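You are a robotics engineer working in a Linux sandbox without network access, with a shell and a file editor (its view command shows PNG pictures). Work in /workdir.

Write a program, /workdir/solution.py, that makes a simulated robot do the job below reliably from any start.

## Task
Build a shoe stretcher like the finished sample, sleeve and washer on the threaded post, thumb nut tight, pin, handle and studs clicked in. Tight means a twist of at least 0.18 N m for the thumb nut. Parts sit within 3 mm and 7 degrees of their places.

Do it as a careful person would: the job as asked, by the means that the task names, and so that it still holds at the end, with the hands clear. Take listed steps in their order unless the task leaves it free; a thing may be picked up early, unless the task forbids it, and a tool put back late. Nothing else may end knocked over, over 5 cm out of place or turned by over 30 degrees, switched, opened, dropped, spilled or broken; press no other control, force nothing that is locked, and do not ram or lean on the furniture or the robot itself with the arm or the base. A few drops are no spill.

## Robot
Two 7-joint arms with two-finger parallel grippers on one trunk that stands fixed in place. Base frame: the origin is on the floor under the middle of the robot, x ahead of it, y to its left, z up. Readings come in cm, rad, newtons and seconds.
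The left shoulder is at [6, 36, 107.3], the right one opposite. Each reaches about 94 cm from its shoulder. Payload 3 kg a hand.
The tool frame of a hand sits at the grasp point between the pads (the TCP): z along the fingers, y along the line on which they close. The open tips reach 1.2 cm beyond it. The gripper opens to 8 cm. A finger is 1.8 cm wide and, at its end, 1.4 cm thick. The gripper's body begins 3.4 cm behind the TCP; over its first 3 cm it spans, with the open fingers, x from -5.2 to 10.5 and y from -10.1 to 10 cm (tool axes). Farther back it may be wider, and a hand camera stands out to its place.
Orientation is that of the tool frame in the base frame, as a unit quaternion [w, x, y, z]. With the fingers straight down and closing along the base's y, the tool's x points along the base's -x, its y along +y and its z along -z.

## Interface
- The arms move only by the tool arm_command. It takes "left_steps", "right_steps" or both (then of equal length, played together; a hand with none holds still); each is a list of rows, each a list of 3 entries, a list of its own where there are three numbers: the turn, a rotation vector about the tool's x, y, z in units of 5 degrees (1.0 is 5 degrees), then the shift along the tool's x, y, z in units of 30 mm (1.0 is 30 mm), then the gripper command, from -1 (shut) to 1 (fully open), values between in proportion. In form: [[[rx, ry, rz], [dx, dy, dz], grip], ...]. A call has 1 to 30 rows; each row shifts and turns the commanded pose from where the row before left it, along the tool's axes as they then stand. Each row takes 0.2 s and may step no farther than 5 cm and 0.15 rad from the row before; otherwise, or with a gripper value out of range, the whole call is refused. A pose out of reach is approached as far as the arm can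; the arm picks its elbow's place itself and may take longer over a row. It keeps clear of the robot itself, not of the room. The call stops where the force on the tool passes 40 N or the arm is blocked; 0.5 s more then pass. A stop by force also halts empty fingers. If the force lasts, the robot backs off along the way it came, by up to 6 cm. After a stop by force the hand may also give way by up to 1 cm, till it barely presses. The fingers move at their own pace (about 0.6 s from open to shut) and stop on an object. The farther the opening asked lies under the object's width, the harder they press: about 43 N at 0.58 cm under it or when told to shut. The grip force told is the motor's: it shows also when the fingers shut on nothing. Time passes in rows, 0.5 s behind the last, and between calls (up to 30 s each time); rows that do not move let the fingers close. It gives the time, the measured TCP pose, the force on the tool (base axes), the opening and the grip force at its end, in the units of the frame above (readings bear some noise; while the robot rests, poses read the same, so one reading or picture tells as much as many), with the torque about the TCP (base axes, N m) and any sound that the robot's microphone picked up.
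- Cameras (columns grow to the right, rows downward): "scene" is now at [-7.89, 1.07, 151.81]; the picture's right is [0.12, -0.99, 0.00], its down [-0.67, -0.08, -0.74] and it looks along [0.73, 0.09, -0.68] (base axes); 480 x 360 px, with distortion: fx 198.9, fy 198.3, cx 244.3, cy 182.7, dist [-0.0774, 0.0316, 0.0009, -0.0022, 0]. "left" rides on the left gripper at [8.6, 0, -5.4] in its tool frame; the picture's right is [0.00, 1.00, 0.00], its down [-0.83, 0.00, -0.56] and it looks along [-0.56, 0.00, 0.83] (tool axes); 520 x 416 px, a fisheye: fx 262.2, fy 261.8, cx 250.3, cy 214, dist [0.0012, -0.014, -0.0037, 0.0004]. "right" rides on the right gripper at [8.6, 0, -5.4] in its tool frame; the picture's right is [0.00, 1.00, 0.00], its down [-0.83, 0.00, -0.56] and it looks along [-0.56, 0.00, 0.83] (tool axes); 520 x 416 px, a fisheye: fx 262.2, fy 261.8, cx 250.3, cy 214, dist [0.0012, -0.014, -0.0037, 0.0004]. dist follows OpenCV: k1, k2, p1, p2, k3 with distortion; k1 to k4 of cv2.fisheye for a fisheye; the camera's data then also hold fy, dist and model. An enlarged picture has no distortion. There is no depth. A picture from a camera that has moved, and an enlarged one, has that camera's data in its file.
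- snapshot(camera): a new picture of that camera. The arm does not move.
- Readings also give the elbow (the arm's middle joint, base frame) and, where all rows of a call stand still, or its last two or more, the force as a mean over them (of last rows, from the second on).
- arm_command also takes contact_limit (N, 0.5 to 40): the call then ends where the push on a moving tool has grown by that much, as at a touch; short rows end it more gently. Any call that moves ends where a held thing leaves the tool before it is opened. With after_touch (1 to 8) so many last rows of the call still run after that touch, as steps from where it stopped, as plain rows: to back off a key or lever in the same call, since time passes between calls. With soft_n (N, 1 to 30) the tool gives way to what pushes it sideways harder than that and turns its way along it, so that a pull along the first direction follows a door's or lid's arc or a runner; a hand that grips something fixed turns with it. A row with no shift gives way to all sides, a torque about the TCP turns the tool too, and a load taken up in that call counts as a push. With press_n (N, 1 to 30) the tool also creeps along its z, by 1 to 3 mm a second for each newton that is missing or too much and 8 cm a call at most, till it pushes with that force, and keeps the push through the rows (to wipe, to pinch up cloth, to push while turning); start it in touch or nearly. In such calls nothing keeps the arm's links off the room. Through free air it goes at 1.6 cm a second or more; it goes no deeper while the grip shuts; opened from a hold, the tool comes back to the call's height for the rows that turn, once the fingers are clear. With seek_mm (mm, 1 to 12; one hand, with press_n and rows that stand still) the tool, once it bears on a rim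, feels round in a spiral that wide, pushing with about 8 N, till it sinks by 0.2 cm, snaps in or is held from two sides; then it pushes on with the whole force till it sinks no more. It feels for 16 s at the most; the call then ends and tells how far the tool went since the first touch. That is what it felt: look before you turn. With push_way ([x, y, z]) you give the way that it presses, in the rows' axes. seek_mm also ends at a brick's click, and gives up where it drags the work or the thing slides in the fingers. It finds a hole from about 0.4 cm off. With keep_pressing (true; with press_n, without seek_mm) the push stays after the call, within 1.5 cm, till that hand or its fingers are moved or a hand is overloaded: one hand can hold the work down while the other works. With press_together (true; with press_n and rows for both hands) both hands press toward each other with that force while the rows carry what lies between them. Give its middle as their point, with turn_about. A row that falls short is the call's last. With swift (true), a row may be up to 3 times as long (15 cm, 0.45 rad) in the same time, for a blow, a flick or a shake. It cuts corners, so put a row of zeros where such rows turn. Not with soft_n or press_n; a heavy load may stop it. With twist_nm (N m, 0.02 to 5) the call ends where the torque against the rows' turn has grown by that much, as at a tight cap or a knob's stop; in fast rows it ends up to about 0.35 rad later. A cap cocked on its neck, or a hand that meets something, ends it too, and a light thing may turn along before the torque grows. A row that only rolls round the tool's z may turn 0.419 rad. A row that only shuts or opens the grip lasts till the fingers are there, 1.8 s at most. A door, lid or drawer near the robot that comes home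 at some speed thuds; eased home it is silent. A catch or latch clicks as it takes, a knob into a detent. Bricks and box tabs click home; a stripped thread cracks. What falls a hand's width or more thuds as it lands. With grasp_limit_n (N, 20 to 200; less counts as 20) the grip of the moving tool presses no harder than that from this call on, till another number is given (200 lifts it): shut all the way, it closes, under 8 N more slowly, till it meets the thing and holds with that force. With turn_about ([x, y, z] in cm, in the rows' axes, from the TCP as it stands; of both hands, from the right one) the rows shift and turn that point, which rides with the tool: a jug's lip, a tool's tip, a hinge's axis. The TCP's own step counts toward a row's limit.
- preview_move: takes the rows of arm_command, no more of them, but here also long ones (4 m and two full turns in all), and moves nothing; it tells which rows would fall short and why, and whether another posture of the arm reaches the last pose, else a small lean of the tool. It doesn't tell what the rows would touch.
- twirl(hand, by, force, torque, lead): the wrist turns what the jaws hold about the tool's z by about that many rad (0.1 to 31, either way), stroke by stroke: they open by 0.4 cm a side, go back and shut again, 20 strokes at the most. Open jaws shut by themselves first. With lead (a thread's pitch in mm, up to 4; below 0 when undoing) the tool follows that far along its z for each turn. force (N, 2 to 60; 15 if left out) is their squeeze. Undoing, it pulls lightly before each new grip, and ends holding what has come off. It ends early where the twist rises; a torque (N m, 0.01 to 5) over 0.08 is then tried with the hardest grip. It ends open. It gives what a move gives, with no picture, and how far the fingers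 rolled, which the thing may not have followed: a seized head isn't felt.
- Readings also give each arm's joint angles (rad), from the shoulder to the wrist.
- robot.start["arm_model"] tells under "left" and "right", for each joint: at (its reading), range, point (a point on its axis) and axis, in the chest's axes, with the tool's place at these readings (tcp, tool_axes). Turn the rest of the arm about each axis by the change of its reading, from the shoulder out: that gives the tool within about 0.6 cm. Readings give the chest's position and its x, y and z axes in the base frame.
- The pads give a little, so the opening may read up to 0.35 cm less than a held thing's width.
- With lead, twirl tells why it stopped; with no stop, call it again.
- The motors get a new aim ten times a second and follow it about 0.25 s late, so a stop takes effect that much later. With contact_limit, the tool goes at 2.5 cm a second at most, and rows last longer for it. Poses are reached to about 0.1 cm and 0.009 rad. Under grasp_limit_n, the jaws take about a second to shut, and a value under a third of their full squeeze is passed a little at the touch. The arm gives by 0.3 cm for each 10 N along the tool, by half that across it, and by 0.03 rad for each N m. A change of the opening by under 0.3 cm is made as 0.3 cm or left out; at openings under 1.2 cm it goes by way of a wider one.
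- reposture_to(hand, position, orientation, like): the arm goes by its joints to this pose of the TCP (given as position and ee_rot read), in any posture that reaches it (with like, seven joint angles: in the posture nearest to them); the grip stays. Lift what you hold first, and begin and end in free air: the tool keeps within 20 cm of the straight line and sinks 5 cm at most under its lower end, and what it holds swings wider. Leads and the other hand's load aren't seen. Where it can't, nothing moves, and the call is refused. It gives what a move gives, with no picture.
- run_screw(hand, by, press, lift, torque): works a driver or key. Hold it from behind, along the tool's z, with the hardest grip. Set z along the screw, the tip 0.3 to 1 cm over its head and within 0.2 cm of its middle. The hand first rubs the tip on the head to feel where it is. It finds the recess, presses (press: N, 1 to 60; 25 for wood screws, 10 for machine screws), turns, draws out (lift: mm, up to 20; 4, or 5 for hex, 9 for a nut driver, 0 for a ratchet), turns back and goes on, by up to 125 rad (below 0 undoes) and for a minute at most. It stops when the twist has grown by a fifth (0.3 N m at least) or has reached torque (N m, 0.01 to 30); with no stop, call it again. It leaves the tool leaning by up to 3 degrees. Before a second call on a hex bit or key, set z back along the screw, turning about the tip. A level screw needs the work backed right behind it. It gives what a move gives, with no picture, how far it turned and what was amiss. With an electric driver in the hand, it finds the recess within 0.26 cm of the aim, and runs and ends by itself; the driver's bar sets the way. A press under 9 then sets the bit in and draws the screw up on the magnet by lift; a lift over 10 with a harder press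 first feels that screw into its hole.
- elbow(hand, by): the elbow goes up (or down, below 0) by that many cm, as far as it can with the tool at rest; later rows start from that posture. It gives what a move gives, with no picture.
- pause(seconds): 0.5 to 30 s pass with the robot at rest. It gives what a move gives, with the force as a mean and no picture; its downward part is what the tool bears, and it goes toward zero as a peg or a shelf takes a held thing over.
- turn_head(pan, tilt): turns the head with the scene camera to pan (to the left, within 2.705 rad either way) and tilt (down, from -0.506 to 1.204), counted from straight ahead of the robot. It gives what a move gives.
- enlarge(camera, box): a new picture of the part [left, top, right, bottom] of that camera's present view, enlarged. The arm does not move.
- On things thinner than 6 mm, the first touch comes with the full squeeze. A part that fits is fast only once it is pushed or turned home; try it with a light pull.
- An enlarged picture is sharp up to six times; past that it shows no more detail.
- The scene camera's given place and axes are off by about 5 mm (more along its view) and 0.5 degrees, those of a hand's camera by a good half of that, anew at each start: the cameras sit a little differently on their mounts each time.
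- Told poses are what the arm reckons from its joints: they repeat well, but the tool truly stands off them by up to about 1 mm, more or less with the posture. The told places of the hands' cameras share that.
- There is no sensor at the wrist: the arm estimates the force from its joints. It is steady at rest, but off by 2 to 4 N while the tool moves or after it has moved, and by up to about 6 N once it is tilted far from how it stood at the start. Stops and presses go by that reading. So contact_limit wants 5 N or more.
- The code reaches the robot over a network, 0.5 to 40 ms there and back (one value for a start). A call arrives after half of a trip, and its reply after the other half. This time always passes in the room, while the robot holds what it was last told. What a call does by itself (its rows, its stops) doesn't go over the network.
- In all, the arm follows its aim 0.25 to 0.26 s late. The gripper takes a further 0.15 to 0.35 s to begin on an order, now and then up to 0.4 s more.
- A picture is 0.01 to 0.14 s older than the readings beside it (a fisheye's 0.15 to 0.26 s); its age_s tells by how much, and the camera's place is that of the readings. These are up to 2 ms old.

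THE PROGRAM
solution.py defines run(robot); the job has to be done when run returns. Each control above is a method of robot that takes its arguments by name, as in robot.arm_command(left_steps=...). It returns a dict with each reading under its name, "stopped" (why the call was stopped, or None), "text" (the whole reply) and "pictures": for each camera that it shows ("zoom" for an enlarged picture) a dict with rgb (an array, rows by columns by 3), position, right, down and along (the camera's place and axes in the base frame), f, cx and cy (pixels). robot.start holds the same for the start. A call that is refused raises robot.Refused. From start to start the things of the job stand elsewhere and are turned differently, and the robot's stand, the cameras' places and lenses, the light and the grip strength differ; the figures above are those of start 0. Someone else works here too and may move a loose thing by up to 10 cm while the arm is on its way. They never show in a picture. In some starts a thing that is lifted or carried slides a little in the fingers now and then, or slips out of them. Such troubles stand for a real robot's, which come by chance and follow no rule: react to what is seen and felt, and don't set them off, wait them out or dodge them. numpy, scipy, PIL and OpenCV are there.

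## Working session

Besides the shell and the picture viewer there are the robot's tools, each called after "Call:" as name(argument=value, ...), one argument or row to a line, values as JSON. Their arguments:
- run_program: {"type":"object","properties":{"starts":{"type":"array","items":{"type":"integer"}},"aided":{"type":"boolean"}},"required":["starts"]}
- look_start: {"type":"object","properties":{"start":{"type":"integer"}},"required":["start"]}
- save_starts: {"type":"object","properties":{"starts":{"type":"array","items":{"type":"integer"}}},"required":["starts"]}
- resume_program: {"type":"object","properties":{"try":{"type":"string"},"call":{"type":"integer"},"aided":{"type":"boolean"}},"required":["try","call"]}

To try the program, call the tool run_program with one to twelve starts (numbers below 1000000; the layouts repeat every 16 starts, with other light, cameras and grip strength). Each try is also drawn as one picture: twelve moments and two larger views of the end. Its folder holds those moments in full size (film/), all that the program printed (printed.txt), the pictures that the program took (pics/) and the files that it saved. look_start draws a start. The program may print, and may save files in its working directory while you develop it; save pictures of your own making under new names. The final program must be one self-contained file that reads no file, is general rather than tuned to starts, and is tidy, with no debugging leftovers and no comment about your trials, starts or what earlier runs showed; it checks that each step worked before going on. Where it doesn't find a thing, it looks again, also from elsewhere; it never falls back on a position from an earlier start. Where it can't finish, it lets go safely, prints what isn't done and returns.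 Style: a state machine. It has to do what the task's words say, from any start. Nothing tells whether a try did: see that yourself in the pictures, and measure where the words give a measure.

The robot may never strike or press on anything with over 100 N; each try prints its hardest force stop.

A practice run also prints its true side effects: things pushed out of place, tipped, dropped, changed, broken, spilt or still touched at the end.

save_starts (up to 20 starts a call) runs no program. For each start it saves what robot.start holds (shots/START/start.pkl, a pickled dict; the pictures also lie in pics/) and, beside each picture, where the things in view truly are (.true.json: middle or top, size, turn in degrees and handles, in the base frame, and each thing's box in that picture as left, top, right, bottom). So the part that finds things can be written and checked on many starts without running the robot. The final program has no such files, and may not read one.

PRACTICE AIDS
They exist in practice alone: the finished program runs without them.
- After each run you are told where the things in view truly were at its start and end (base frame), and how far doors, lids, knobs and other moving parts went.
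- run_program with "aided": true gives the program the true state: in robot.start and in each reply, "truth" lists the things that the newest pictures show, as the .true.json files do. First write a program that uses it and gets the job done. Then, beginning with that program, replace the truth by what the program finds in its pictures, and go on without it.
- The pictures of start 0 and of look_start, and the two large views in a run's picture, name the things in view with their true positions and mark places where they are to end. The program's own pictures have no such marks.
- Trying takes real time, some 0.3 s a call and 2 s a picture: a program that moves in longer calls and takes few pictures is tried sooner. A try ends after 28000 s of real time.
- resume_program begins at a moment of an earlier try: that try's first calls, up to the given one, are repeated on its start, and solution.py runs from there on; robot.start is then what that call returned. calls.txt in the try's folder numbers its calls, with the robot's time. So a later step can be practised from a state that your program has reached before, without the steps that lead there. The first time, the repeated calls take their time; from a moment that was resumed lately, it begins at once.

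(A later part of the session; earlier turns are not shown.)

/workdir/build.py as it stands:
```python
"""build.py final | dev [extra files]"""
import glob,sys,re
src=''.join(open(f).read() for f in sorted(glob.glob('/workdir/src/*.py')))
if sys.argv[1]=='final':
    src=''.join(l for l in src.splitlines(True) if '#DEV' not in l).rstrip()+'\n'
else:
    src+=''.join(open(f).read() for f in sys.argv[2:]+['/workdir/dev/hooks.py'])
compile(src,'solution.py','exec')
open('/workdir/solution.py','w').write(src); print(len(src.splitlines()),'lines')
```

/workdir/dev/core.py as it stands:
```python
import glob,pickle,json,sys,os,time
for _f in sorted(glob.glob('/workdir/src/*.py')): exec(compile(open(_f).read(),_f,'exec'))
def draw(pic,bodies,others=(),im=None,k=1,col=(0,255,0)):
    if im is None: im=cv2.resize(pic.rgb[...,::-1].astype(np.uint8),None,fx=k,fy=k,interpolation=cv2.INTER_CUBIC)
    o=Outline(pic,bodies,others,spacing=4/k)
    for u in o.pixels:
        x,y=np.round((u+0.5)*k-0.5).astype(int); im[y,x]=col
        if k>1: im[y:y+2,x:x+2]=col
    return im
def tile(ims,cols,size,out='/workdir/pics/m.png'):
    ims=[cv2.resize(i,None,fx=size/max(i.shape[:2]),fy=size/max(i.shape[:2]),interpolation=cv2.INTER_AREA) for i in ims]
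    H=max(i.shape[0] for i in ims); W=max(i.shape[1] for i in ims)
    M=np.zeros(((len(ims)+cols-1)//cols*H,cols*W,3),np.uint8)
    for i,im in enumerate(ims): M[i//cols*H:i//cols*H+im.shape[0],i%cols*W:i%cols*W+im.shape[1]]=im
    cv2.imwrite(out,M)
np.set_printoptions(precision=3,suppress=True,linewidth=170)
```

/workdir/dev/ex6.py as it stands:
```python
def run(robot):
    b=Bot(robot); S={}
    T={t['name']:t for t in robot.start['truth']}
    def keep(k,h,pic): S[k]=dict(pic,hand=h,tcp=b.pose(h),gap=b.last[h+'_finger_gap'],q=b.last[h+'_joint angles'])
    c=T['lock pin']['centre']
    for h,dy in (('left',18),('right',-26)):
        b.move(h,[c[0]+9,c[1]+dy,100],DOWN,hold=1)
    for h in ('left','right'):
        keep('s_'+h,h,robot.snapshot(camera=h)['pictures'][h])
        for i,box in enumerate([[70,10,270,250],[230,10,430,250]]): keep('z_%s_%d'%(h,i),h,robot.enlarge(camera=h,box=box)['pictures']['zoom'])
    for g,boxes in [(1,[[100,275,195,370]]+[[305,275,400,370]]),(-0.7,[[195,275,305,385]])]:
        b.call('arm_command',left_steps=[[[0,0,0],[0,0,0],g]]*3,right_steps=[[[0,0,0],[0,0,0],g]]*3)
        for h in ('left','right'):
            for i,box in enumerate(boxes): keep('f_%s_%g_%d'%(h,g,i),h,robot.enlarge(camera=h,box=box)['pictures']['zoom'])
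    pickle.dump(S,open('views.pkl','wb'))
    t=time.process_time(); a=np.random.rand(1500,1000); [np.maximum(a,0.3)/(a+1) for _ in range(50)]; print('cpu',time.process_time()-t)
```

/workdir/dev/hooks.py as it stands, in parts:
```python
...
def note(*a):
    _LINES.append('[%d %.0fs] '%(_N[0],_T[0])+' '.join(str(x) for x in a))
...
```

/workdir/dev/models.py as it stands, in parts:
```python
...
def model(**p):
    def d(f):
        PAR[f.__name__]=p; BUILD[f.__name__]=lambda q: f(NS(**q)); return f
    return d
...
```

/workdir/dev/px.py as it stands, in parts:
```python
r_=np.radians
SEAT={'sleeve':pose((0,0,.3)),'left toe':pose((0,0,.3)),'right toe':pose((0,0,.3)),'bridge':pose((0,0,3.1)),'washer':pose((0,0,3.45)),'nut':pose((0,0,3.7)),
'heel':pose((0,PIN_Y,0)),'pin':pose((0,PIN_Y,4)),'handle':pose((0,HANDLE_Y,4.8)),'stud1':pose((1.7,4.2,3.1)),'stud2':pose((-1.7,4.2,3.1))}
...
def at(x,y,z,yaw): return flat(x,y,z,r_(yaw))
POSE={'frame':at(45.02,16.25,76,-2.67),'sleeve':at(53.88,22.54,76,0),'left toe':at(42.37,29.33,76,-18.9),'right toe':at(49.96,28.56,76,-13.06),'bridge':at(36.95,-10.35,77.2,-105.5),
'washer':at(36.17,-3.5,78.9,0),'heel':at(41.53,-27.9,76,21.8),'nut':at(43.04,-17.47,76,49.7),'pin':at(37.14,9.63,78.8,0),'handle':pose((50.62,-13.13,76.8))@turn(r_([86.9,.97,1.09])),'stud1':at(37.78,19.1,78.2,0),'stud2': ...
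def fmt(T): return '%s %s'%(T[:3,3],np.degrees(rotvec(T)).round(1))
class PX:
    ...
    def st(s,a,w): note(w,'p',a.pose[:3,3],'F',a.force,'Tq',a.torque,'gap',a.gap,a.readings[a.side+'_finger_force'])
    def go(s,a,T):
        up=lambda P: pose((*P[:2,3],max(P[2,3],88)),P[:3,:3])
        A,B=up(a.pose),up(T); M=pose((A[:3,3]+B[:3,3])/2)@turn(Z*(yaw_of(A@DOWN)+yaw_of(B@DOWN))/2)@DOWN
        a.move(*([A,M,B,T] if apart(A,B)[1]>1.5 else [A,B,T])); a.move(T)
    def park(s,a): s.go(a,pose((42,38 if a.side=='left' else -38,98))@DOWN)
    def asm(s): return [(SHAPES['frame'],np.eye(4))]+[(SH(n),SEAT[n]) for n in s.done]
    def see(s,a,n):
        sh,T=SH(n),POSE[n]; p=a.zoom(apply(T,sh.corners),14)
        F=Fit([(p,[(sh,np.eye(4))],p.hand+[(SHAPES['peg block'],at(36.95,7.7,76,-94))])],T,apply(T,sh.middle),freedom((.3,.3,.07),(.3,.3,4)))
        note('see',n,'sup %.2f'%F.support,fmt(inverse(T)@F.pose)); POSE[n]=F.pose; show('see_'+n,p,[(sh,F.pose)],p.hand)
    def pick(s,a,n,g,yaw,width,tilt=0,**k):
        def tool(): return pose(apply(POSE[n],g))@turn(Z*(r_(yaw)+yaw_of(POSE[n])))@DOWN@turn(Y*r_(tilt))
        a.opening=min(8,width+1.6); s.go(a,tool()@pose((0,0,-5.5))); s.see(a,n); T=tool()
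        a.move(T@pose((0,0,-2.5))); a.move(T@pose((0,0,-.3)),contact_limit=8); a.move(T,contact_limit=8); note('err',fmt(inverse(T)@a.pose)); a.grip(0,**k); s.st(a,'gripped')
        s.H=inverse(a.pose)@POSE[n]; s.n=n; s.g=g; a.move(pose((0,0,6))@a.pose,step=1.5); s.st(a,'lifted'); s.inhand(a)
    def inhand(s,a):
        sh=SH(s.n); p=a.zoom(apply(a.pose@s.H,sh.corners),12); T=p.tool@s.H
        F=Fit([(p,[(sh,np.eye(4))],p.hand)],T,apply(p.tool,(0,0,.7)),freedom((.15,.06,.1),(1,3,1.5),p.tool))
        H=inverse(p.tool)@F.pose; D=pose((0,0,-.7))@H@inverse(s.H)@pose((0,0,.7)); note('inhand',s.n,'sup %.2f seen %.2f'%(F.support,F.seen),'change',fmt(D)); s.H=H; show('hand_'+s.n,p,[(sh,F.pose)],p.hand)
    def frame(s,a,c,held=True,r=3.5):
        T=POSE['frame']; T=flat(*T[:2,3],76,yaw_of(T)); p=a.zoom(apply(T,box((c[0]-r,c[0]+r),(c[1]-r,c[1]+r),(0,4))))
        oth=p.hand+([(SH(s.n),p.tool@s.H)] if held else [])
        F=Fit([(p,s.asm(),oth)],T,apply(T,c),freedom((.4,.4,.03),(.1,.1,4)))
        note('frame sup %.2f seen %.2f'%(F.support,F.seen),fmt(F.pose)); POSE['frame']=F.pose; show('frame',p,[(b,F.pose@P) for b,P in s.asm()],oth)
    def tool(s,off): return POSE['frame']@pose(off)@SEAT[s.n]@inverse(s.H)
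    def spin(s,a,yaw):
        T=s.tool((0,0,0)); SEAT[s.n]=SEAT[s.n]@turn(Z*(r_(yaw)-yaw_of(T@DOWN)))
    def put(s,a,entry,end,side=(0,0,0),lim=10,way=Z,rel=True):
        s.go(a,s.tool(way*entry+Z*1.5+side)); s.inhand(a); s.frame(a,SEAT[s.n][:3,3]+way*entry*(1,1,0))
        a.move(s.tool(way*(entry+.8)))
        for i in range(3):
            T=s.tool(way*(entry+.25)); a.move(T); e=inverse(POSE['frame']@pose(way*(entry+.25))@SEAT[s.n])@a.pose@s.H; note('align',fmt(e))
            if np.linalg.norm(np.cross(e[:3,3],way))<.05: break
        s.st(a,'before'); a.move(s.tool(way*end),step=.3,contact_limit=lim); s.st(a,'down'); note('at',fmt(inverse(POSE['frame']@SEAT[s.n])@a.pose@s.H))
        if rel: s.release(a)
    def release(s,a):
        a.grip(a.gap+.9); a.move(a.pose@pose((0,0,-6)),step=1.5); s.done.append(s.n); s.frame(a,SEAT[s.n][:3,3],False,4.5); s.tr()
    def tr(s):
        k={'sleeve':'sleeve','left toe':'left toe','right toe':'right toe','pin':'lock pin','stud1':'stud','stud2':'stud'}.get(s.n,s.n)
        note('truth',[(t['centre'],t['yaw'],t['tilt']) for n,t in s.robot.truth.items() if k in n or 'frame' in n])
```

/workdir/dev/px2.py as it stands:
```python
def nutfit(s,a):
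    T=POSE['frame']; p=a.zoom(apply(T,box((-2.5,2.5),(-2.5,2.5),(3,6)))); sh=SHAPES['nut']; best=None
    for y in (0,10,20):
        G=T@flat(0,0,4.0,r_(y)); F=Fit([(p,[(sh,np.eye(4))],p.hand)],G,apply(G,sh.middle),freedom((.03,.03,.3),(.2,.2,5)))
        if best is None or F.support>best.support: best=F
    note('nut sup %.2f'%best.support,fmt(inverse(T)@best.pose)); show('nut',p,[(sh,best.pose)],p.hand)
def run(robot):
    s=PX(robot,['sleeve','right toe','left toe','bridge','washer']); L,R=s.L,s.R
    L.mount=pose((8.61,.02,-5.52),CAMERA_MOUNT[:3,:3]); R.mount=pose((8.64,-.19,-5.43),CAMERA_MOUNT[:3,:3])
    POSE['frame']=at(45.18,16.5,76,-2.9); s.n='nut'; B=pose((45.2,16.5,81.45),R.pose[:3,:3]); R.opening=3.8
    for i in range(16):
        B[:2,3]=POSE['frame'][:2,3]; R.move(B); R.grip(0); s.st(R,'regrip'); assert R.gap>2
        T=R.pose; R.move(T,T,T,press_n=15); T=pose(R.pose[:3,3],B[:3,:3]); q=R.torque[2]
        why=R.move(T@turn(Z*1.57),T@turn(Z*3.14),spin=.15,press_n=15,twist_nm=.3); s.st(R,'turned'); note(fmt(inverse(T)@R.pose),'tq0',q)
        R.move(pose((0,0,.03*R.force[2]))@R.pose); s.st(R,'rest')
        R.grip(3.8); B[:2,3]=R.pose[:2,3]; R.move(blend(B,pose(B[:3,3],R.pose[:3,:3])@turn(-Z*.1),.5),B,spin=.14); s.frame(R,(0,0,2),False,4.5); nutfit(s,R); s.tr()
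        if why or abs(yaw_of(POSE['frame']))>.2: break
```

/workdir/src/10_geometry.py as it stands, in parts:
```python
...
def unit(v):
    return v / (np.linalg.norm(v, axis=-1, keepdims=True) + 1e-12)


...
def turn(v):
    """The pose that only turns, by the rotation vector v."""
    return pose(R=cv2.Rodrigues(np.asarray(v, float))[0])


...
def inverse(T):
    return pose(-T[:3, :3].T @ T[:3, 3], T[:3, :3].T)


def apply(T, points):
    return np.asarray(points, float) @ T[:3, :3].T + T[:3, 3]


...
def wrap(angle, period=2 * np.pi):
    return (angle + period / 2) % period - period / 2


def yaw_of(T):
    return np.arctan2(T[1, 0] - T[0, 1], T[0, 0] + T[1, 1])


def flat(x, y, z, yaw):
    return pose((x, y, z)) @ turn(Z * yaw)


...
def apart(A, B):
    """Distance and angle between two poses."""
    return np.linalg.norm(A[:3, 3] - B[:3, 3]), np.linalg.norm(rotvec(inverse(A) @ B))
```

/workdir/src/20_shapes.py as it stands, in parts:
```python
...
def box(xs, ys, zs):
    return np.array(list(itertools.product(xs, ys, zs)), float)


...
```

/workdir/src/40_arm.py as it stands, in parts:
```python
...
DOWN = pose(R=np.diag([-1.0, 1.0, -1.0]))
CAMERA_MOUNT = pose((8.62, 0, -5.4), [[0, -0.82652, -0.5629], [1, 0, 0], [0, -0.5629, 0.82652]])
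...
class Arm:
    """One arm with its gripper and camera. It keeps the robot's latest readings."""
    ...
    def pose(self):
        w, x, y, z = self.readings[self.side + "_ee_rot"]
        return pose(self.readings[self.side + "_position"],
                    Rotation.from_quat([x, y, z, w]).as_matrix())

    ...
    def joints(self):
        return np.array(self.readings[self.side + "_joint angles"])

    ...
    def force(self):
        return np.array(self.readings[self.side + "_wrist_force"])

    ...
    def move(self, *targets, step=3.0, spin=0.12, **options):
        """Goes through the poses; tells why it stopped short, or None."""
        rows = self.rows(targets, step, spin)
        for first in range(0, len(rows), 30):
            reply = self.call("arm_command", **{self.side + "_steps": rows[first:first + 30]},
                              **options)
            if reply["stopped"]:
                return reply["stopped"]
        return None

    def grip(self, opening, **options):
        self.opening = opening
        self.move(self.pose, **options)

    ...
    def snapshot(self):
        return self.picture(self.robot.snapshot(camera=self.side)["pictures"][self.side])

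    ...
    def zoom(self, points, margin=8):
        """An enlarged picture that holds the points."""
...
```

```bash
cd /workdir
python3 - <<'E'
import pickle,json,glob,numpy as np
s=pickle.load(open('shots/0/start.pkl','rb'))
print(s['arm_model']['left']); print([k for k in s])
short={'stretcher frame':'F','spreader sleeve':'sl','left toe half':'Lt','right toe half':'Rt','bridge plate':'br','stretcher heel':'he','thumb nut':'nu','stretcher handle':'ha','peg block':'PB','finished sample stretcher':'S'}
for i in range(16):
    T={}
    for f in glob.glob('shots/%d/**/*.true.json'%i,recursive=True):
        d=json.load(open(f)); d=d if isinstance(d,list) else d.get('things',d)
        for t in d: T[t['name']]=t
    print(i,' '.join('%s(%.0f,%.0f%s)'%(v,*T[k]['centre'][:2],'' if v in('sl','nu','S') else ',%.0f'%T[k]['yaw']) for k,v in short.items() if k in T))
E
```

```text
{'at': [0.12601, -0.11868, 0.11135, 2.33455, 0.01606, 0.92572, 0.22689], 'range': [[-2.86234, 2.86234], [-1.72788, 1.72788], [-2.86234, 2.86234], [0.10472, 3.03687], [-2.86234, 2.86234], [-0.57596, 3.12414], [-3.64774, 2.07694]], 'point': [[6.0, 36.0, 0.0], [6.0, 36.0, 0.0], [2.29, 36.47, 31.38], [10.25, 34.54, 32.35], [44.94, 26.4, 15.83], [44.94, 26.4, 15.83], [53.51, 24.42, 5.12]], 'axis': [[0.0, 0.0, -1.0], [0.1256, 0.9921, 0.0], [0.1175, -0.0149, -0.993], [0.2343, 0.9721, 0.0132], [-0.7782, 0.1795, 0.6018], [0.225, 0.9744, 0.0003], [0.0005, -0.0005, 1.0]], 'slides': [False, False, False, False, False, False, False], 'tcp': [53.5, 24.43, -4.88], 'tool_axes': [[-1.0, -0.0001, 0.0005], [-0.0001, 1.0, 0.0005], [-0.0005, 0.0005, -1.0]]}
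['stopped', 'text', 'time', 'left_position', 'left_ee_rot', 'left_wrist_force', 'left_wrist_torque', 'left_finger_gap', 'left_finger_force', 'left_joint angles', 'left_elbow', 'right_position', 'right_ee_rot', 'right_wrist_force', 'right_wrist_torque', 'right_finger_gap', 'right_finger_force', 'right_joint angles', 'right_elbow', 'chest position', 'chest axes', 'head pan, tilt', 'pictures', 'arm_model']
0 F(75,12,177) sl(70,10) Lt(62,36,-12) Rt(79,31,-1) br(69,-4,-106) he(80,-8,117) nu(71,-30) ha(74,-21,-170) PB(62,8,-88) S(86,25)
1 F(71,-8,-6) sl(63,6) Lt(70,13,7) Rt(78,16,-11) br(68,-35,-99) he(78,-46,-160) nu(68,-46) ha(79,-22,5) PB(62,-12,-88) S(86,5)
2 F(67,-1,7) sl(56,20) Lt(63,23,0) Rt(71,23,26) br(56,-19,-100) he(67,-27,-25) nu(76,-20) ha(59,-6,-87) S(81,15)
3 F(78,-13,4) sl(71,-18) Lt(61,17,-3) Rt(76,18,8) br(65,-30,-59) he(69,-41,-67) nu(73,-30) ha(66,-12,138) PB(63,-6,-95) S(86,10)
4 F(70,-12,4) sl(69,11) Lt(62,20,-15) Rt(71,20,7) br(56,-26,-109) he(64,-45,-35) nu(64,-30) ha(74,-16,85) PB(58,-5,-81) S(81,10)
5 F(45,9,-3) sl(54,22) Lt(42,34,-19) Rt(53,32,-13) br(37,-10,-105) he(42,-28,22) nu(43,-18) ha(51,-12,1) S(61,25)
6 F(83,-4,-3) sl(78,14) Lt(71,27,-5) Rt(81,27,10) br(74,-12,-71) he(76,-22,-126) nu(82,-32) ha(79,-5,-90) PB(67,2,-88) S(91,15)
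7 F(77,3,-4) sl(70,1) Lt(63,22,-12) Rt(76,25,-4) br(70,-15,-72) he(72,-26,-42) nu(71,-35) ha(69,-8,92) PB(63,-2,-90) S(86,15)
8 F(79,-4,10) sl(80,-22) Lt(70,20,-28) Rt(81,21,16) br(69,-31,-68) he(79,-41,-56) nu(72,-44) ha(79,-29,178) PB(70,-4,-94)
9 F(79,-5,0) sl(86,-9) Lt(70,26,9) Rt(83,19,7) br(69,-16,-98) he(76,-26,103) nu(82,-35) ha(70,-11,-93) PB(67,4,-85) S(91,15)
10 F(56,-9,6) sl(63,4) Lt(48,10,-8) Rt(60,15,3) br(48,-34,-68) he(58,-35,171) nu(65,-52) ha(47,-16,-89)
11 F(62,6,1) sl(56,26) Lt(47,32,3) Rt(63,34,8) br(48,-15,-120) he(54,-26,-18) nu(55,-3) ha(57,-14,-24) PB(46,9,-88)
12 F(62,-10,0) sl(64,10) Lt(55,25,1) Rt(65,26,11) br(56,-17,-90) he(67,-40,-107) nu(52,-33) ha(67,-23,34) PB(54,2,-88) S(76,15)
13 F(74,3,-6) sl(79,20) Lt(66,27,19) Rt(74,25,-1) br(68,-25,-104) he(71,-36,-118) nu(80,-17) ha(69,-7,-113) PB(64,-1,-88) S(86,15)
14 F(60,6,4) sl(69,-6) Lt(59,30,-6) Rt(67,28,-11) br(52,-13,-125) he(61,-24,-144) nu(50,-23) ha(60,-13,-10) PB(52,18,-86) S(76,25)
15 F(61,-5,-3) sl(47,23) Lt(55,15,0) Rt(63,21,-12) br(47,-29,-88) he(51,-36,-96) nu(51,-44) ha(61,-28,-122) S(71,10)
```

```bash
cd /workdir && cat > src/35_chain.py <<'E'
# ---------------------------------------------------------------- kinematics


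class Chain:
    """The joints of one arm. Every method takes many postures or poses at once."""

    EASY = np.array([0.0, 0.2, 0.0, 2.0, 0.0, 1.2, -0.8])
    STIFFNESS = np.array([0.5, 0.2, 1.0, 0.2, 0.4, 0.6, 0.05])

    def __init__(self, model, chest):
        self.rest = np.array(model["at"])
        self.low, self.high = np.array(model["range"]).T
        self.low[[3, 5]] = 0.5, 0.1  # the elbow and the wrist lose their way when stretched
        self.points = apply(chest, model["point"])
        self.axes = unit(np.array(model["axis"]) @ chest[:3, :3].T)
        self.tool = chest @ pose(model["tcp"], np.transpose(model["tool_axes"]))
        self.shoulder = self.points[0]

    def forward(self, postures):
        """The tool's poses, and the points and axes of the joints."""
        T, points, axes = np.tile(np.eye(4), (len(postures), 1, 1)), [], []
        for point, axis, angles in zip(self.points, self.axes, (postures - self.rest).T):
            points.append(T[:, :3, :3] @ point + T[:, :3, 3])
            axes.append(T[:, :3, :3] @ axis)
            K = np.zeros((4, 4))
            K[:3, :3], K[:3, 3] = np.cross(np.eye(3), axis), np.cross(point, axis)
            angles = angles[:, None, None]
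            T = T @ (np.eye(4) + np.sin(angles) * K + (1 - np.cos(angles)) * (K @ K))
        return T @ self.tool, np.stack(points, 1), np.stack(axes, 1)

    def seeds(self, targets):
        """Elbow-up postures that point the arm at the targets, with the hand rolled to suit."""
        wrists = targets[:, :3, 3] - 21 * targets[:, :3, 2] - self.shoulder
        bearing = np.arctan2(wrists[:, 1], wrists[:, 0])
        heading = np.arctan2(-targets[:, 1, 0] - targets[:, 0, 1], targets[:, 1, 1] - targets[:, 0, 0])
        postures = np.tile(self.EASY, (len(targets), 1))
        postures[:, 0] = bearing * self.axes[0, 2]
        postures[:, 6] = 0
        roll = self.forward(postures[:1])[2][0, 6, 2]
        middle = (self.low[6] + self.high[6]) / 2
        postures[:, 6] = middle + wrap((heading - bearing) * np.sign(roll) - middle)
        return postures

    def solve(self, targets, postures=None):
        """Postures for the targets, and the angle that each leaves to the nearest
        joint limit; it is below zero where the target is out of reach."""
        targets = np.asarray(targets)
        postures = self.seeds(targets) if postures is None else np.array(postures)
        for pull in np.repeat((0.5, 0.0), (12, 4)):
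            tools, points, axes = self.forward(postures)
            spin = Rotation.from_matrix(targets[:, :3, :3] @ tools[:, :3, :3].transpose(0, 2, 1))
            miss = np.hstack([(targets - tools)[:, :3, 3] / 30, spin.as_rotvec()])
            Jt = np.concatenate([np.cross(axes, tools[:, None, :3, 3] - points) / 30, axes], 2)
            J = Jt.transpose(0, 2, 1)
            inside = np.clip(postures, self.low + 0.4, self.high - 0.4)
            wish = pull * (self.STIFFNESS * (self.EASY - postures) + 3 * (inside - postures))
            change = wish + (Jt @ np.linalg.solve(J @ Jt + 1e-3 * np.eye(6),
                                                  miss[..., None] - J @ wish[..., None]))[..., 0]
            change *= 0.5 / np.maximum(np.abs(change).max(1, keepdims=True), 0.5)
            postures = np.clip(postures + change, self.low, self.high)
        ease = np.minimum(postures - self.low, self.high - postures).min(1)
        return postures, np.where(np.linalg.norm(miss, axis=1) < 0.01, ease, -1.0)


E
cat > dev/t_chain.py <<'E'
exec(open('/workdir/dev/core.py').read())
s=pickle.load(open('/workdir/shots/5/start.pkl','rb'))
print(s['arm_model']['right']['range'],s['arm_model']['right']['axis'])
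C={k:Chain(s['arm_model'][k],pose(s['chest position'],np.transpose(s['chest axes']))) for k in('left','right')}
np.set_printoptions(precision=2)
for run in('009_start5','010_start5'):
  log=pickle.load(open('/workdir/runs/%s/log.pkl'%run,'rb')); last={}
  for n,k,o in log[1:]:
    if n!='arm_command': continue
    side='left' if 'left_steps' in k else 'right'
    a=Arm(None,side,o)
    if side in last and np.abs(a.joints-last[side]).max()<.7: continue
    last[side]=a.joints
    T=C[side].forward(a.joints[None])[0][0]; q,e=C[side].solve([a.pose])
    print(side[0],a.pose[:3,3].round(),'fk %.2f'%apart(T,a.pose)[0],a.joints,q[0],e)
Ts=np.array([flat(45.4,.3,81.4,np.radians(y))@DOWN@turn(Y*np.radians(70)) for y in range(0,360,15)])
t=time.time(); q,e=C['right'].solve(Ts); print(time.time()-t)
for y,a,b in zip(range(0,360,15),q,e):
    if b>=0: print(y,a,round(b,2))
t=time.time(); C['right'].solve(np.repeat(Ts,50,0)); print(time.time()-t)
E
python3 dev/t_chain.py
```

```text
[[-2.86234, 2.86234], [-1.72788, 1.72788], [-2.86234, 2.86234], [0.10472, 3.03687], [-2.86234, 2.86234], [-0.57596, 3.12414], [-3.64774, 2.07694]] [[0.0, 0.0, 1.0], [-0.2481, 0.9687, 0.0], [-0.3375, -0.0864, 0.9373], [-0.3623, 0.931, -0.0446], [0.7378, 0.2572, -0.624], [-0.3282, 0.9446, 0.0013], [-0.0002, 0.0013, -1.0]]
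l [ 49.  26. 108.] fk 0.04 [ 0.09 -0.32  0.12  2.39  0.04  1.07  0.18] [ 0.13 -0.32  0.08  2.39  0.03  1.08  0.19] [0.65]
r [ 44. -21. 102.] fk 0.05 [ 0.25 -0.36  0.13  2.6   0.06  0.9   0.34] [ 0.25 -0.36  0.13  2.6   0.06  0.9   0.33] [0.44]
l [54. 23. 79.] fk 0.04 [ 0.15  0.41  0.1   2.39 -0.13  0.34  0.38] [ 0.2   0.41  0.06  2.39 -0.08  0.34  0.34] [0.24]
l [53. 31. 84.] fk 0.08 [-0.05  0.22  0.15  2.51 -0.08  0.41 -1.56] [ 0.06  0.22  0.05  2.51 -0.02  0.41 -1.6 ] [0.31]
l [43. 19. 81.] fk 0.04 [ 0.13  0.23  0.28  2.59 -0.55  0.48 -0.84] [ 0.3   0.22  0.13  2.6  -0.48  0.46 -0.89] [0.36]
r [ 37. -10.  84.] fk 0.06 [ 0.3   0.1   0.36  2.72 -0.1   0.33  1.04] [ 0.46  0.1   0.22  2.72 -0.06  0.33  1.01] [0.23]
r [45. 16. 85.] fk 0.08 [ 0.46  0.67  0.51  1.82 -0.46  0.76 -0.28] [ 0.7   0.61  0.25  1.83 -0.22  0.71 -0.43] [0.61]
r [36. -3. 85.] fk 0.09 [ 0.43  0.14  0.37  2.59 -0.13  0.42  0.99] [ 0.55  0.14  0.26  2.59 -0.09  0.42  0.96] [0.32]
r [44. 16. 84.] fk 0.01 [ 0.65  0.64  0.31  1.83 -0.33  0.71  1.15] [ 0.74  0.62  0.22  1.83 -0.24  0.69  1.1 ] [0.59]
r [ 43. -17.  83.] fk 0.08 [ 0.21  0.14  0.24  2.68 -0.09  0.33  0.45] [ 0.31  0.14  0.15  2.68 -0.06  0.33  0.42] [0.23]
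r [45. 16. 83.] fk 0.06 [ 0.56  0.67  0.4   1.8  -0.39  0.75  0.13] [ 0.72  0.64  0.23  1.81 -0.23  0.72  0.04] [0.62]
l [47. 19. 90.] fk 0.07 [ 0.09  0.01  0.31  2.59 -0.02  0.54 -1.16] [ 0.26  0.01  0.13  2.59 -0.01  0.54 -1.16] [0.44]
r [ 42. -38.  98.] fk 0.02 [ 0.06 -0.45 -0.12  2.78 -0.07  0.81 -0.  ] [-0.05 -0.44 -0.01  2.78 -0.    0.81 -0.06] [0.26]
l [42. 38. 98.] fk 0.07 [-0.33 -0.46  0.3   2.78  0.18  0.81 -0.19] [-0.05 -0.44 -0.01  2.78 -0.    0.8  -0.05] [0.25]
r [ 37. -10.  79.] fk 0.05 [ 0.59  0.26  0.08  2.69 -0.1   0.19 -0.54] [ 0.41  0.27  0.22  2.69 -0.28  0.2  -0.41] [0.1]
r [45. 16. 84.] fk 0.03 [ 0.9   0.62  0.03  1.81 -0.03  0.71  1.02] [ 0.73  0.64  0.22  1.8  -0.2   0.72  1.12] [0.62]
r [36. -3. 85.] fk 0.09 [ 0.79  0.13  0.03  2.59 -0.    0.43  0.9 ] [ 0.55  0.13  0.26  2.58 -0.07  0.43  0.95] [0.33]
r [45. 16. 83.] fk 0.03 [ 0.88  0.63  0.04  1.8  -0.04  0.72  0.95] [ 0.72  0.65  0.22  1.8  -0.19  0.73  1.04] [0.63]
r [ 43. -18.  83.] fk 0.03 [ 0.54  0.14 -0.07  2.68  0.03  0.34  0.36] [ 0.31  0.14  0.15  2.68 -0.05  0.33  0.42] [0.23]
r [45. 16. 84.] fk 0.08 [ 0.66  0.64  0.27  1.82 -0.16  0.69 -1.09] [ 0.67  0.64  0.26  1.82 -0.16  0.69 -1.09] [0.59]
r [45. 16. 82.] fk 0.13 [ 1.04  0.65 -0.13  1.82  0.2   0.66  0.8 ] [ 0.71  0.66  0.22  1.82 -0.14  0.65  1.02] [0.55]
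r [45. 16. 82.] fk 0.08 [ 0.64  0.68  0.29  1.81 -0.24  0.67 -1.04] [ 0.68  0.68  0.25  1.82 -0.2   0.66 -1.06] [0.56]
r [45. 16. 81.] fk 0.06 [ 1.01  0.67 -0.1   1.81  0.15  0.65  0.82] [ 0.72  0.68  0.22  1.81 -0.17  0.66  1.02] [0.56]
r [45. 16. 81.] fk 0.05 [ 0.6   0.7   0.33  1.81 -0.28  0.67 -1.02] [ 0.68  0.69  0.25  1.81 -0.19  0.66 -1.07] [0.56]
r [45. 16. 81.] fk 0.09 [ 0.98  0.68 -0.07  1.81  0.12  0.65  0.84] [ 0.72  0.69  0.21  1.81 -0.17  0.65  1.03] [0.55]
r [45. 16. 81.] fk 0.11 [ 0.56  0.72  0.37  1.81 -0.3   0.65 -1.01] [ 0.67  0.69  0.25  1.82 -0.18  0.64 -1.09] [0.54]
r [45. 16. 81.] fk 0.11 [ 0.94  0.68 -0.03  1.81  0.11  0.65  0.83] [ 0.71  0.69  0.22  1.8  -0.15  0.65  0.99] [0.55]
r [45. 16. 80.] fk 0.09 [ 0.55  0.73  0.39  1.81 -0.33  0.65 -0.98] [ 0.67  0.7   0.25  1.82 -0.18  0.63 -1.08] [0.53]
0.02169489860534668
0 [0.35 1.05 0.26 1.31 0.37 1.87 0.51] 0.68
15 [0.46 1.15 0.22 1.09 0.22 2.06 0.4 ] 0.57
30 [0.59 1.24 0.16 0.89 0.07 2.22 0.23] 0.39
45 [ 0.71  1.27  0.09  0.82 -0.09  2.27  0.01] 0.32
60 [ 0.81  1.21  0.05  0.94 -0.27  2.2  -0.19] 0.44
75 [ 0.89  1.11  0.04  1.14 -0.44  2.06 -0.33] 0.62
90 [ 0.95  1.    0.04  1.36 -0.61  1.89 -0.41] 0.73
105 [ 0.97  0.89  0.06  1.57 -0.79  1.73 -0.45] 0.83
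120 [ 0.98  0.8   0.09  1.77 -0.99  1.58 -0.46] 0.93
135 [ 0.96  0.71  0.13  1.96 -1.22  1.45 -0.45] 1.02
150 [ 0.91  0.63  0.16  2.12 -1.48  1.33 -0.41] 0.92
165 [ 0.84  0.56  0.19  2.26 -1.77  1.24 -0.36] 0.78
180 [ 0.76  0.51  0.21  2.37 -2.1   1.16 -0.31] 0.67
195 [ 0.67  0.47  0.22  2.45 -2.45  1.1  -0.24] 0.41
210 [ 0.61  0.45  0.19  2.48 -2.83  1.04 -0.15] 0.04
255 [0.31 0.49 0.23 2.4  2.27 0.96 0.14] 0.59
270 [0.25 0.53 0.24 2.32 1.89 1.   0.26] 0.71
285 [0.2  0.59 0.25 2.22 1.54 1.06 0.37] 0.82
300 [0.17 0.66 0.27 2.08 1.22 1.16 0.47] 0.95
315 [0.16 0.75 0.28 1.92 0.94 1.31 0.54] 0.98
330 [0.19 0.84 0.28 1.74 0.72 1.48 0.57] 0.88
345 [0.26 0.95 0.28 1.53 0.53 1.67 0.56] 0.78
0.2090895175933838
```

```bash
cd /workdir && python3 - <<'E'
import pickle
s=pickle.load(open('/workdir/shots/5/start.pkl','rb'))
open('dev/am5.py','w').write('AM5=%r\n'%s['arm_model'])
s=open('dev/px2.py').read()
s=s[:s.index("def run(robot)")]+'''
def go(s,a,T):
    C=Chain(AM5[a.side],pose(a.readings['chest position'],np.transpose(a.readings['chest axes'])))
    up=lambda P: pose((*P[:2,3],max(P[2,3],90)),P[:3,:3])
    a.move(up(a.pose)); A,B=a.pose,up(T); q,e=C.solve([B]); assert e[0]>=0
    k=np.linspace(0,1,7)[1:,None]; W=C.forward(a.joints+k*(q[0]-a.joints))[0]; W[:,:3,3]=A[:3,3]+k*(B-A)[:3,3]
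    a.move(*W[:-1],B,T,step=4,spin=.14); a.move(T); note('go',q[0],a.joints); assert apart(a.pose,T)[0]<.5
PX.go=go
def push(s,a):
    for d in (.3,.1,-.1,-.3,-.5,-.7,-.9):
        a.move(s.tool(Z*d),step=.1); s.st(a,'push %.1f at %s'%(d,(inverse(POSE['frame']@SEAT[s.n])@a.pose@s.H)[:3,3]))
        if a.force[2]>26: break
    a.move(pose((0,0,.03*a.force[2]+.1))@a.pose); s.release(a)
def run(robot):
    s=PX(robot,['sleeve','right toe','left toe','bridge','washer','nut']); L,R=s.L,s.R
    L.mount=pose((8.61,.02,-5.52),CAMERA_MOUNT[:3,:3]); R.mount=pose((8.64,-.19,-5.43),CAMERA_MOUNT[:3,:3])
    POSE['frame']=at(45.93,17.9,76,-1.7); s.n='nut'; R.opening=3.8; N=pose((45.95,17.88,81.45),R.pose[:3,:3])
    s.pick(R,'heel',(0,.6,2.5),-90,4.6); assert R.gap>3
    s.go(R,s.tool((0,-10,1))); s.inhand(R); s.frame(R,(0,-10,1),True,6); R.move(s.tool((0,-9.5,.05))); s.frame(R,(0,-10,1),True,6)
    for d in (-8,-5,-2,0,.3):
        R.move(s.tool((0,d,.05)),step=.5,contact_limit=10); s.st(R,'slide'); s.tr()
    s.release(R)
    s.pick(R,'pin',(0,0,1.35),-4,1.7); assert R.gap>1; s.spin(R,0); s.put(R,2.8,.6,rel=False); push(s,R)
    s.pick(R,'stud2',(0,0,1.33),-4,1.8); assert R.gap>1; s.spin(R,0); s.put(R,.9,.5,rel=False); push(s,R)
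    n='handle'; tool=lambda: pose(POSE[n][:3,3])@turn(Z*(r_(90)+np.arctan2(POSE[n][1,0],POSE[n][0,0])))@DOWN@turn(Y*r_(-20))@pose((0,0,-.75))
    R.opening=8; s.go(R,pose((0,0,5))@tool()); s.see(R,n); R.move(tool(),step=1,contact_limit=8); R.grip(0); s.st(R,'handle'); assert R.gap>5
    s.H=inverse(R.pose)@POSE[n]; s.n=n; R.move(pose((0,0,6))@R.pose); s.inhand(R)
    if s.tool((0,0,0))[1,2]<0: SEAT[n]=SEAT[n]@turn(Z*np.pi)
    s.go(L,flat(48,22,86,r_(90))@DOWN@turn(Y*r_(50)))
    side=lambda: (L.snapshot(),L.zoom(apply(POSE['frame'],box((-4,4),(-19,-16),(0,7)))),robot.enlarge(camera='scene',box=[210,170,330,290]))
    s.go(R,s.tool((0,-2.5,3))); s.inhand(R); s.frame(R,(0,-15,2)); R.move(s.tool((0,0,1.6)),step=.5,contact_limit=8); side()
    R.move(s.tool((0,0,.2)),step=.2,contact_limit=8); s.st(R,'in %s'%fmt(inverse(POSE['frame']@SEAT[s.n])@R.pose@s.H)); side(); s.tr()
    R.grip(8); R.move(pose((0,0,5))@R.pose); side(); s.tr()
    POSE[n]=POSE['frame']@pose((0,0,.2))@SEAT[n]; T=flat(*POSE[n][:2,3],81.6,yaw_of(POSE['frame']))@DOWN; R.opening=3.5
    s.go(R,pose((0,0,5))@T); s.see(R,n); R.move(T,contact_limit=8); R.grip(0); s.H=inverse(R.pose)@POSE[n]
    for f in (8,14,20,26):
        R.move(*[R.pose]*6,press_n=f); s.st(R,'press %d'%f); L.zoom(apply(POSE['frame'],box((-4,4),(-19,10),(0,7)))); s.tr()
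    R.move(pose((0,0,.8))@R.pose); s.release(R); s.park(L)
    s.n='nut'; R.opening=3.8; N[:2,3]=POSE['frame'][:2,3]; s.go(R,pose((0,0,4))@N); s.frame(R,(0,0,2),False,4.5); N[:2,3]=POSE['frame'][:2,3]; R.move(N,contact_limit=8); R.grip(0)
    R.move(*[R.pose]*4,press_n=25)
    for i in range(14):
        R.move(R.pose@turn(Z*r_(3)),spin=.02,press_n=25); s.st(R,'twist')
        if i%2:
            nutfit(s,R); s.tr()
            if robot.truth['stretcher frame']['yaw']<-14: break
'''
open('dev/px2.py','w').write(s)
E
python3 build.py dev dev/px.py dev/am5.py dev/px2.py
```

```text
811 lines
```

Call:
resume_program(
  try="013_start5",
  call=270,
  aided=true,
)

```text
start 5: the program ran to its end; ended at 391 s after 12 calls; force stops 0; side effects: ss heel is still touched; picture: runs/014_start5/film.png
truly, at the start (base frame, cm): stretcher frame middle [44.6, 9.3, 78.4], turned -3.0 degrees; spreader sleeve middle [53.8, 22.5, 77.3], turned -74.0 degrees; left toe half middle [41.9, 33.8, 77.4], turned -19.0 degrees; right toe half middle [52.6, 32.1, 77.4], turned -13.0 degrees; bridge plate middle [36.9, -10.4, 77.4], turned -105.0 degrees; washer middle [36.1, -3.5, 79.0], turned -94.0 degrees; stretcher heel middle [41.5, -28.0, 78.0], turned 22.0 degrees; thumb nut middle [43.0, -17.5, 76.7], turned 50.0 degrees; lock pin middle [37.1, 9.7, 78.0], turned -94.0 degrees; stretcher handle middle [50.6, -11.5, 76.7], turned 1.0 degrees; pressure stud middle [37.8, 19.1, 78.4], turned -94.0 degrees; pressure stud middle [37.4, 14.4, 78.4], turned -94.0 degrees; rest block middle [36.9, -10.4, 76.6], turned -105.0 degrees; shoe box lid middle [75.1, -14.9, 99.8], turned -90.0 degrees; empty size 38 shoe box middle [75.1, -14.9, 98.3], turned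 -90.0 degrees; finished sample stretcher middle [61.0, 25.0, 78.8], turned 0.0 degrees
truly, at the end (base frame, cm): stretcher frame middle [45.7, 10.9, 78.4], turned -2.0 degrees; left toe half middle [44.3, 22.1, 77.7], turned -2.0 degrees; right toe half middle [47.9, 21.9, 77.7], turned -1.0 degrees; bridge plate middle [46.0, 17.9, 79.3], turned 178.0 degrees; washer middle [45.9, 17.9, 79.6], turned -84.0 degrees; stretcher heel middle [41.5, -28.1, 89.5], turned 22.0 degrees; thumb nut middle [46.0, 17.9, 80.4], turned 112.0 degrees; lock pin middle [37.1, 9.7, 78.0], turned -94.0 degrees; stretcher handle middle [50.6, -11.5, 76.7], turned 1.0 degrees; pressure stud middle [37.8, 19.1, 78.4], turned -94.0 degrees; pressure stud middle [37.4, 14.4, 78.4], turned -94.0 degrees; rest block middle [37.0, -10.4, 76.6], turned -105.0 degrees; finished sample stretcher middle [61.0, 25.0, 78.8], turned 0.0 degrees; shoe box middle [75.2, -34.7, 89.3], turned -90.0 degrees; shoe box lid middle [75.2, -34.7, 90.9], turned -91.0 degrees; shoe box lid middle [75.0, -34.5, 81.9], turned -91.0 degrees
Traceback (most recent call last):
  File "solution.py", line 808, in run
    try: _run(Spy(robot))
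         ~~~~^^^^^^^^^^^^
  File "solution.py", line 751, in run
    s.go(R,s.tool((0,-10,1))); s.inhand(R); s.frame(R,(0,-10,1),True,6); R.move(s.tool((0,-9.5,.05))); s.frame(R,(0,-10,1),True,6)
    ~~~~^^^^^^^^^^^^^^^^^^^^^
  File "solution.py", line 737, in go
    a.move(up(a.pose)); A,B=a.pose,up(T); q,e=C.solve([B]); assert e[0]>=0
                                                                   ^^^^^^^
AssertionError

[12 391s] real 22 s, cpu 2 s
```

```bash
cd /workdir/runs/014_start5 && sed 's/; the commanded pose .*//' notes.txt | grep -v "lifted\|before\| err " | cut -c1-200
```

```text
[3 384s] go [ 0.15 -0.22  0.1   2.84  0.04  0.52  1.4 ] [0.16 0.   0.08 2.84 0.01 0.3  1.43]
[5 384s] see heel sup 0.86 [-0.03 -0.09 -0.03] [0.1 0.1 0.1]
[9 389s] gripped p [ 41.3  -27.42  78.51] F [-0.1 -0.8  1.3] Tq [ 0.11  0.02 -0.14] gap 4.51 36.9
[11 390s] inhand heel sup 0.86 seen 0.89 change [-0.01  0.01  0.02] [ 0.1  0.1 -0.1]
[12 391s] Traceback (most recent call last):
  File "solution.py", line 808, in run
    try: _run(Spy(robot))
         ~~~~^^^^^^^^^^^^
  File "solution.py", line 751, in run
    s.go(R,s.tool((0,-10,1))); s.inhand(R); s.frame(R,(0,-10,1),True,6); R.move(s.tool((0,-9.5,.05))); s.frame(R,(0,-10,1),True,6)
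    ~~~~^^^^^^^^^^^^^^^^^^^^^
  File "solution.py", line 737, in go
    a.move(up(a.pose)); A,B=a.pose,up(T); q,e=C.solve([B]); assert e[0]>=0
                                                                   ^^^^^^^
AssertionError

[12 391s] real 22 s, cpu 2 s
```

```bash
cd /workdir && sed -i "s/(0,.6,2.5),-90,4.6/(0,.6,2.5),90,4.6/; s/s.go(R,s.tool((0,-10,1))); s.inhand(R); s.frame(R,(0,-10,1),True,6); R.move(s.tool((0,-9.5,.05))); s.frame(R,(0,-10,1),True,6)/s.go(R,s.tool((0,5,5))); s.inhand(R); s.frame(R,(0,-14,1),True,5); R.move(s.tool((0,-9.5,4)),s.tool((0,-9.5,.05)))/" dev/px2.py && python3 build.py dev dev/px.py dev/am5.py dev/px2.py
```

```text
811 lines
```

Call:
resume_program(
  try="013_start5",
  call=270,
  aided=true,
)

```text
start 5: the program ran to its end; ended at 452 s after 68 calls; force stops 1, the hardest at 40 N; side effects: ss plug1 is still touched; picture: runs/015_start5/film.png
truly, at the start (base frame, cm): stretcher frame middle [44.6, 9.3, 78.4], turned -3.0 degrees; spreader sleeve middle [53.8, 22.5, 77.3], turned -74.0 degrees; left toe half middle [41.9, 33.8, 77.4], turned -19.0 degrees; right toe half middle [52.6, 32.1, 77.4], turned -13.0 degrees; bridge plate middle [36.9, -10.4, 77.4], turned -105.0 degrees; washer middle [36.1, -3.5, 79.0], turned -94.0 degrees; stretcher heel middle [41.5, -28.0, 78.0], turned 22.0 degrees; thumb nut middle [43.0, -17.5, 76.7], turned 50.0 degrees; lock pin middle [37.1, 9.7, 78.0], turned -94.0 degrees; stretcher handle middle [50.6, -11.5, 76.7], turned 1.0 degrees; pressure stud middle [37.8, 19.1, 78.4], turned -94.0 degrees; pressure stud middle [37.4, 14.4, 78.4], turned -94.0 degrees; rest block middle [36.9, -10.4, 76.6], turned -105.0 degrees; shoe box lid middle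 [75.1, -14.9, 99.8], turned -90.0 degrees; empty size 38 shoe box middle [75.1, -14.9, 98.3], turned -90.0 degrees; finished sample stretcher middle [61.0, 25.0, 78.8], turned 0.0 degrees
truly, at the end (base frame, cm): stretcher frame middle [45.5, 11.2, 78.4], turned -2.0 degrees; left toe half middle [44.1, 22.4, 77.7], turned -2.0 degrees; right toe half middle [47.8, 22.1, 77.7], turned -1.0 degrees; bridge plate middle [45.8, 18.2, 79.3], turned 178.0 degrees; washer middle [45.7, 18.2, 79.6], turned -84.0 degrees; stretcher heel middle [45.3, 5.6, 78.0], turned -2.0 degrees; thumb nut middle [45.8, 18.2, 80.4], turned 112.0 degrees; lock pin middle [45.3, 5.7, 79.2], turned -86.0 degrees; stretcher handle middle [50.6, -11.5, 76.7], turned 1.0 degrees; pressure stud middle [37.8, 19.1, 78.4], turned -94.0 degrees; pressure stud middle [43.6, 21.4, 81.6], turned -88.0 degrees; peg block middle [36.9, 7.7, 77.4], turned -94.0 degrees; finished sample stretcher middle [61.0, 25.0, 78.8], turned 0.0 degrees; sample sign middle [62.0, 2.5, 77.7], turned -90.0 degrees; inspection card middle [73.0, 15.0, 76.1], turned -86.0 degrees; rest block middle [37.0, -10.4, 76.6], turned -105.0 degrees
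truly, parts that move: stapler arm turns from 0 (shut) to 9 (open) degrees: -0 at the start, -0 to -0 on the way, -0 at the end
Traceback (most recent call last):
  File "solution.py", line 808, in run
    try: _run(Spy(robot))
         ~~~~^^^^^^^^^^^^
  File "solution.py", line 756, in run
    s.pick(R,'stud2',(0,0,1.33),-4,1.8); assert R.gap>1; s.spin(R,0); s.put(R,.9,.5,rel=False); push(s,R)
                                                                      ~~~~~^^^^^^^^^^^^^^^^^^^
  File "solution.py", line 714, in put
    s.go(a,s.tool(way*entry+Z*1.5+side)); s.inhand(a); s.frame(a,SEAT[s.n][:3,3]+way*entry*(1,1,0))
    ~~~~^^^^^^^^^^^^^^^^^^^^^^^^^^^^^^^^
  File "solution.py", line 739, in go
    a.move(*W[:-1],B,T,step=4,spin=.14); a.move(T); note('go',q[0],a.joints); assert apart(a.pose,T)[0]<.5
                                                                                     ^^^^^^^^^^^^^^^^^^^^^
AssertionError

[68 452s] real 124 s, cpu 4 s
```

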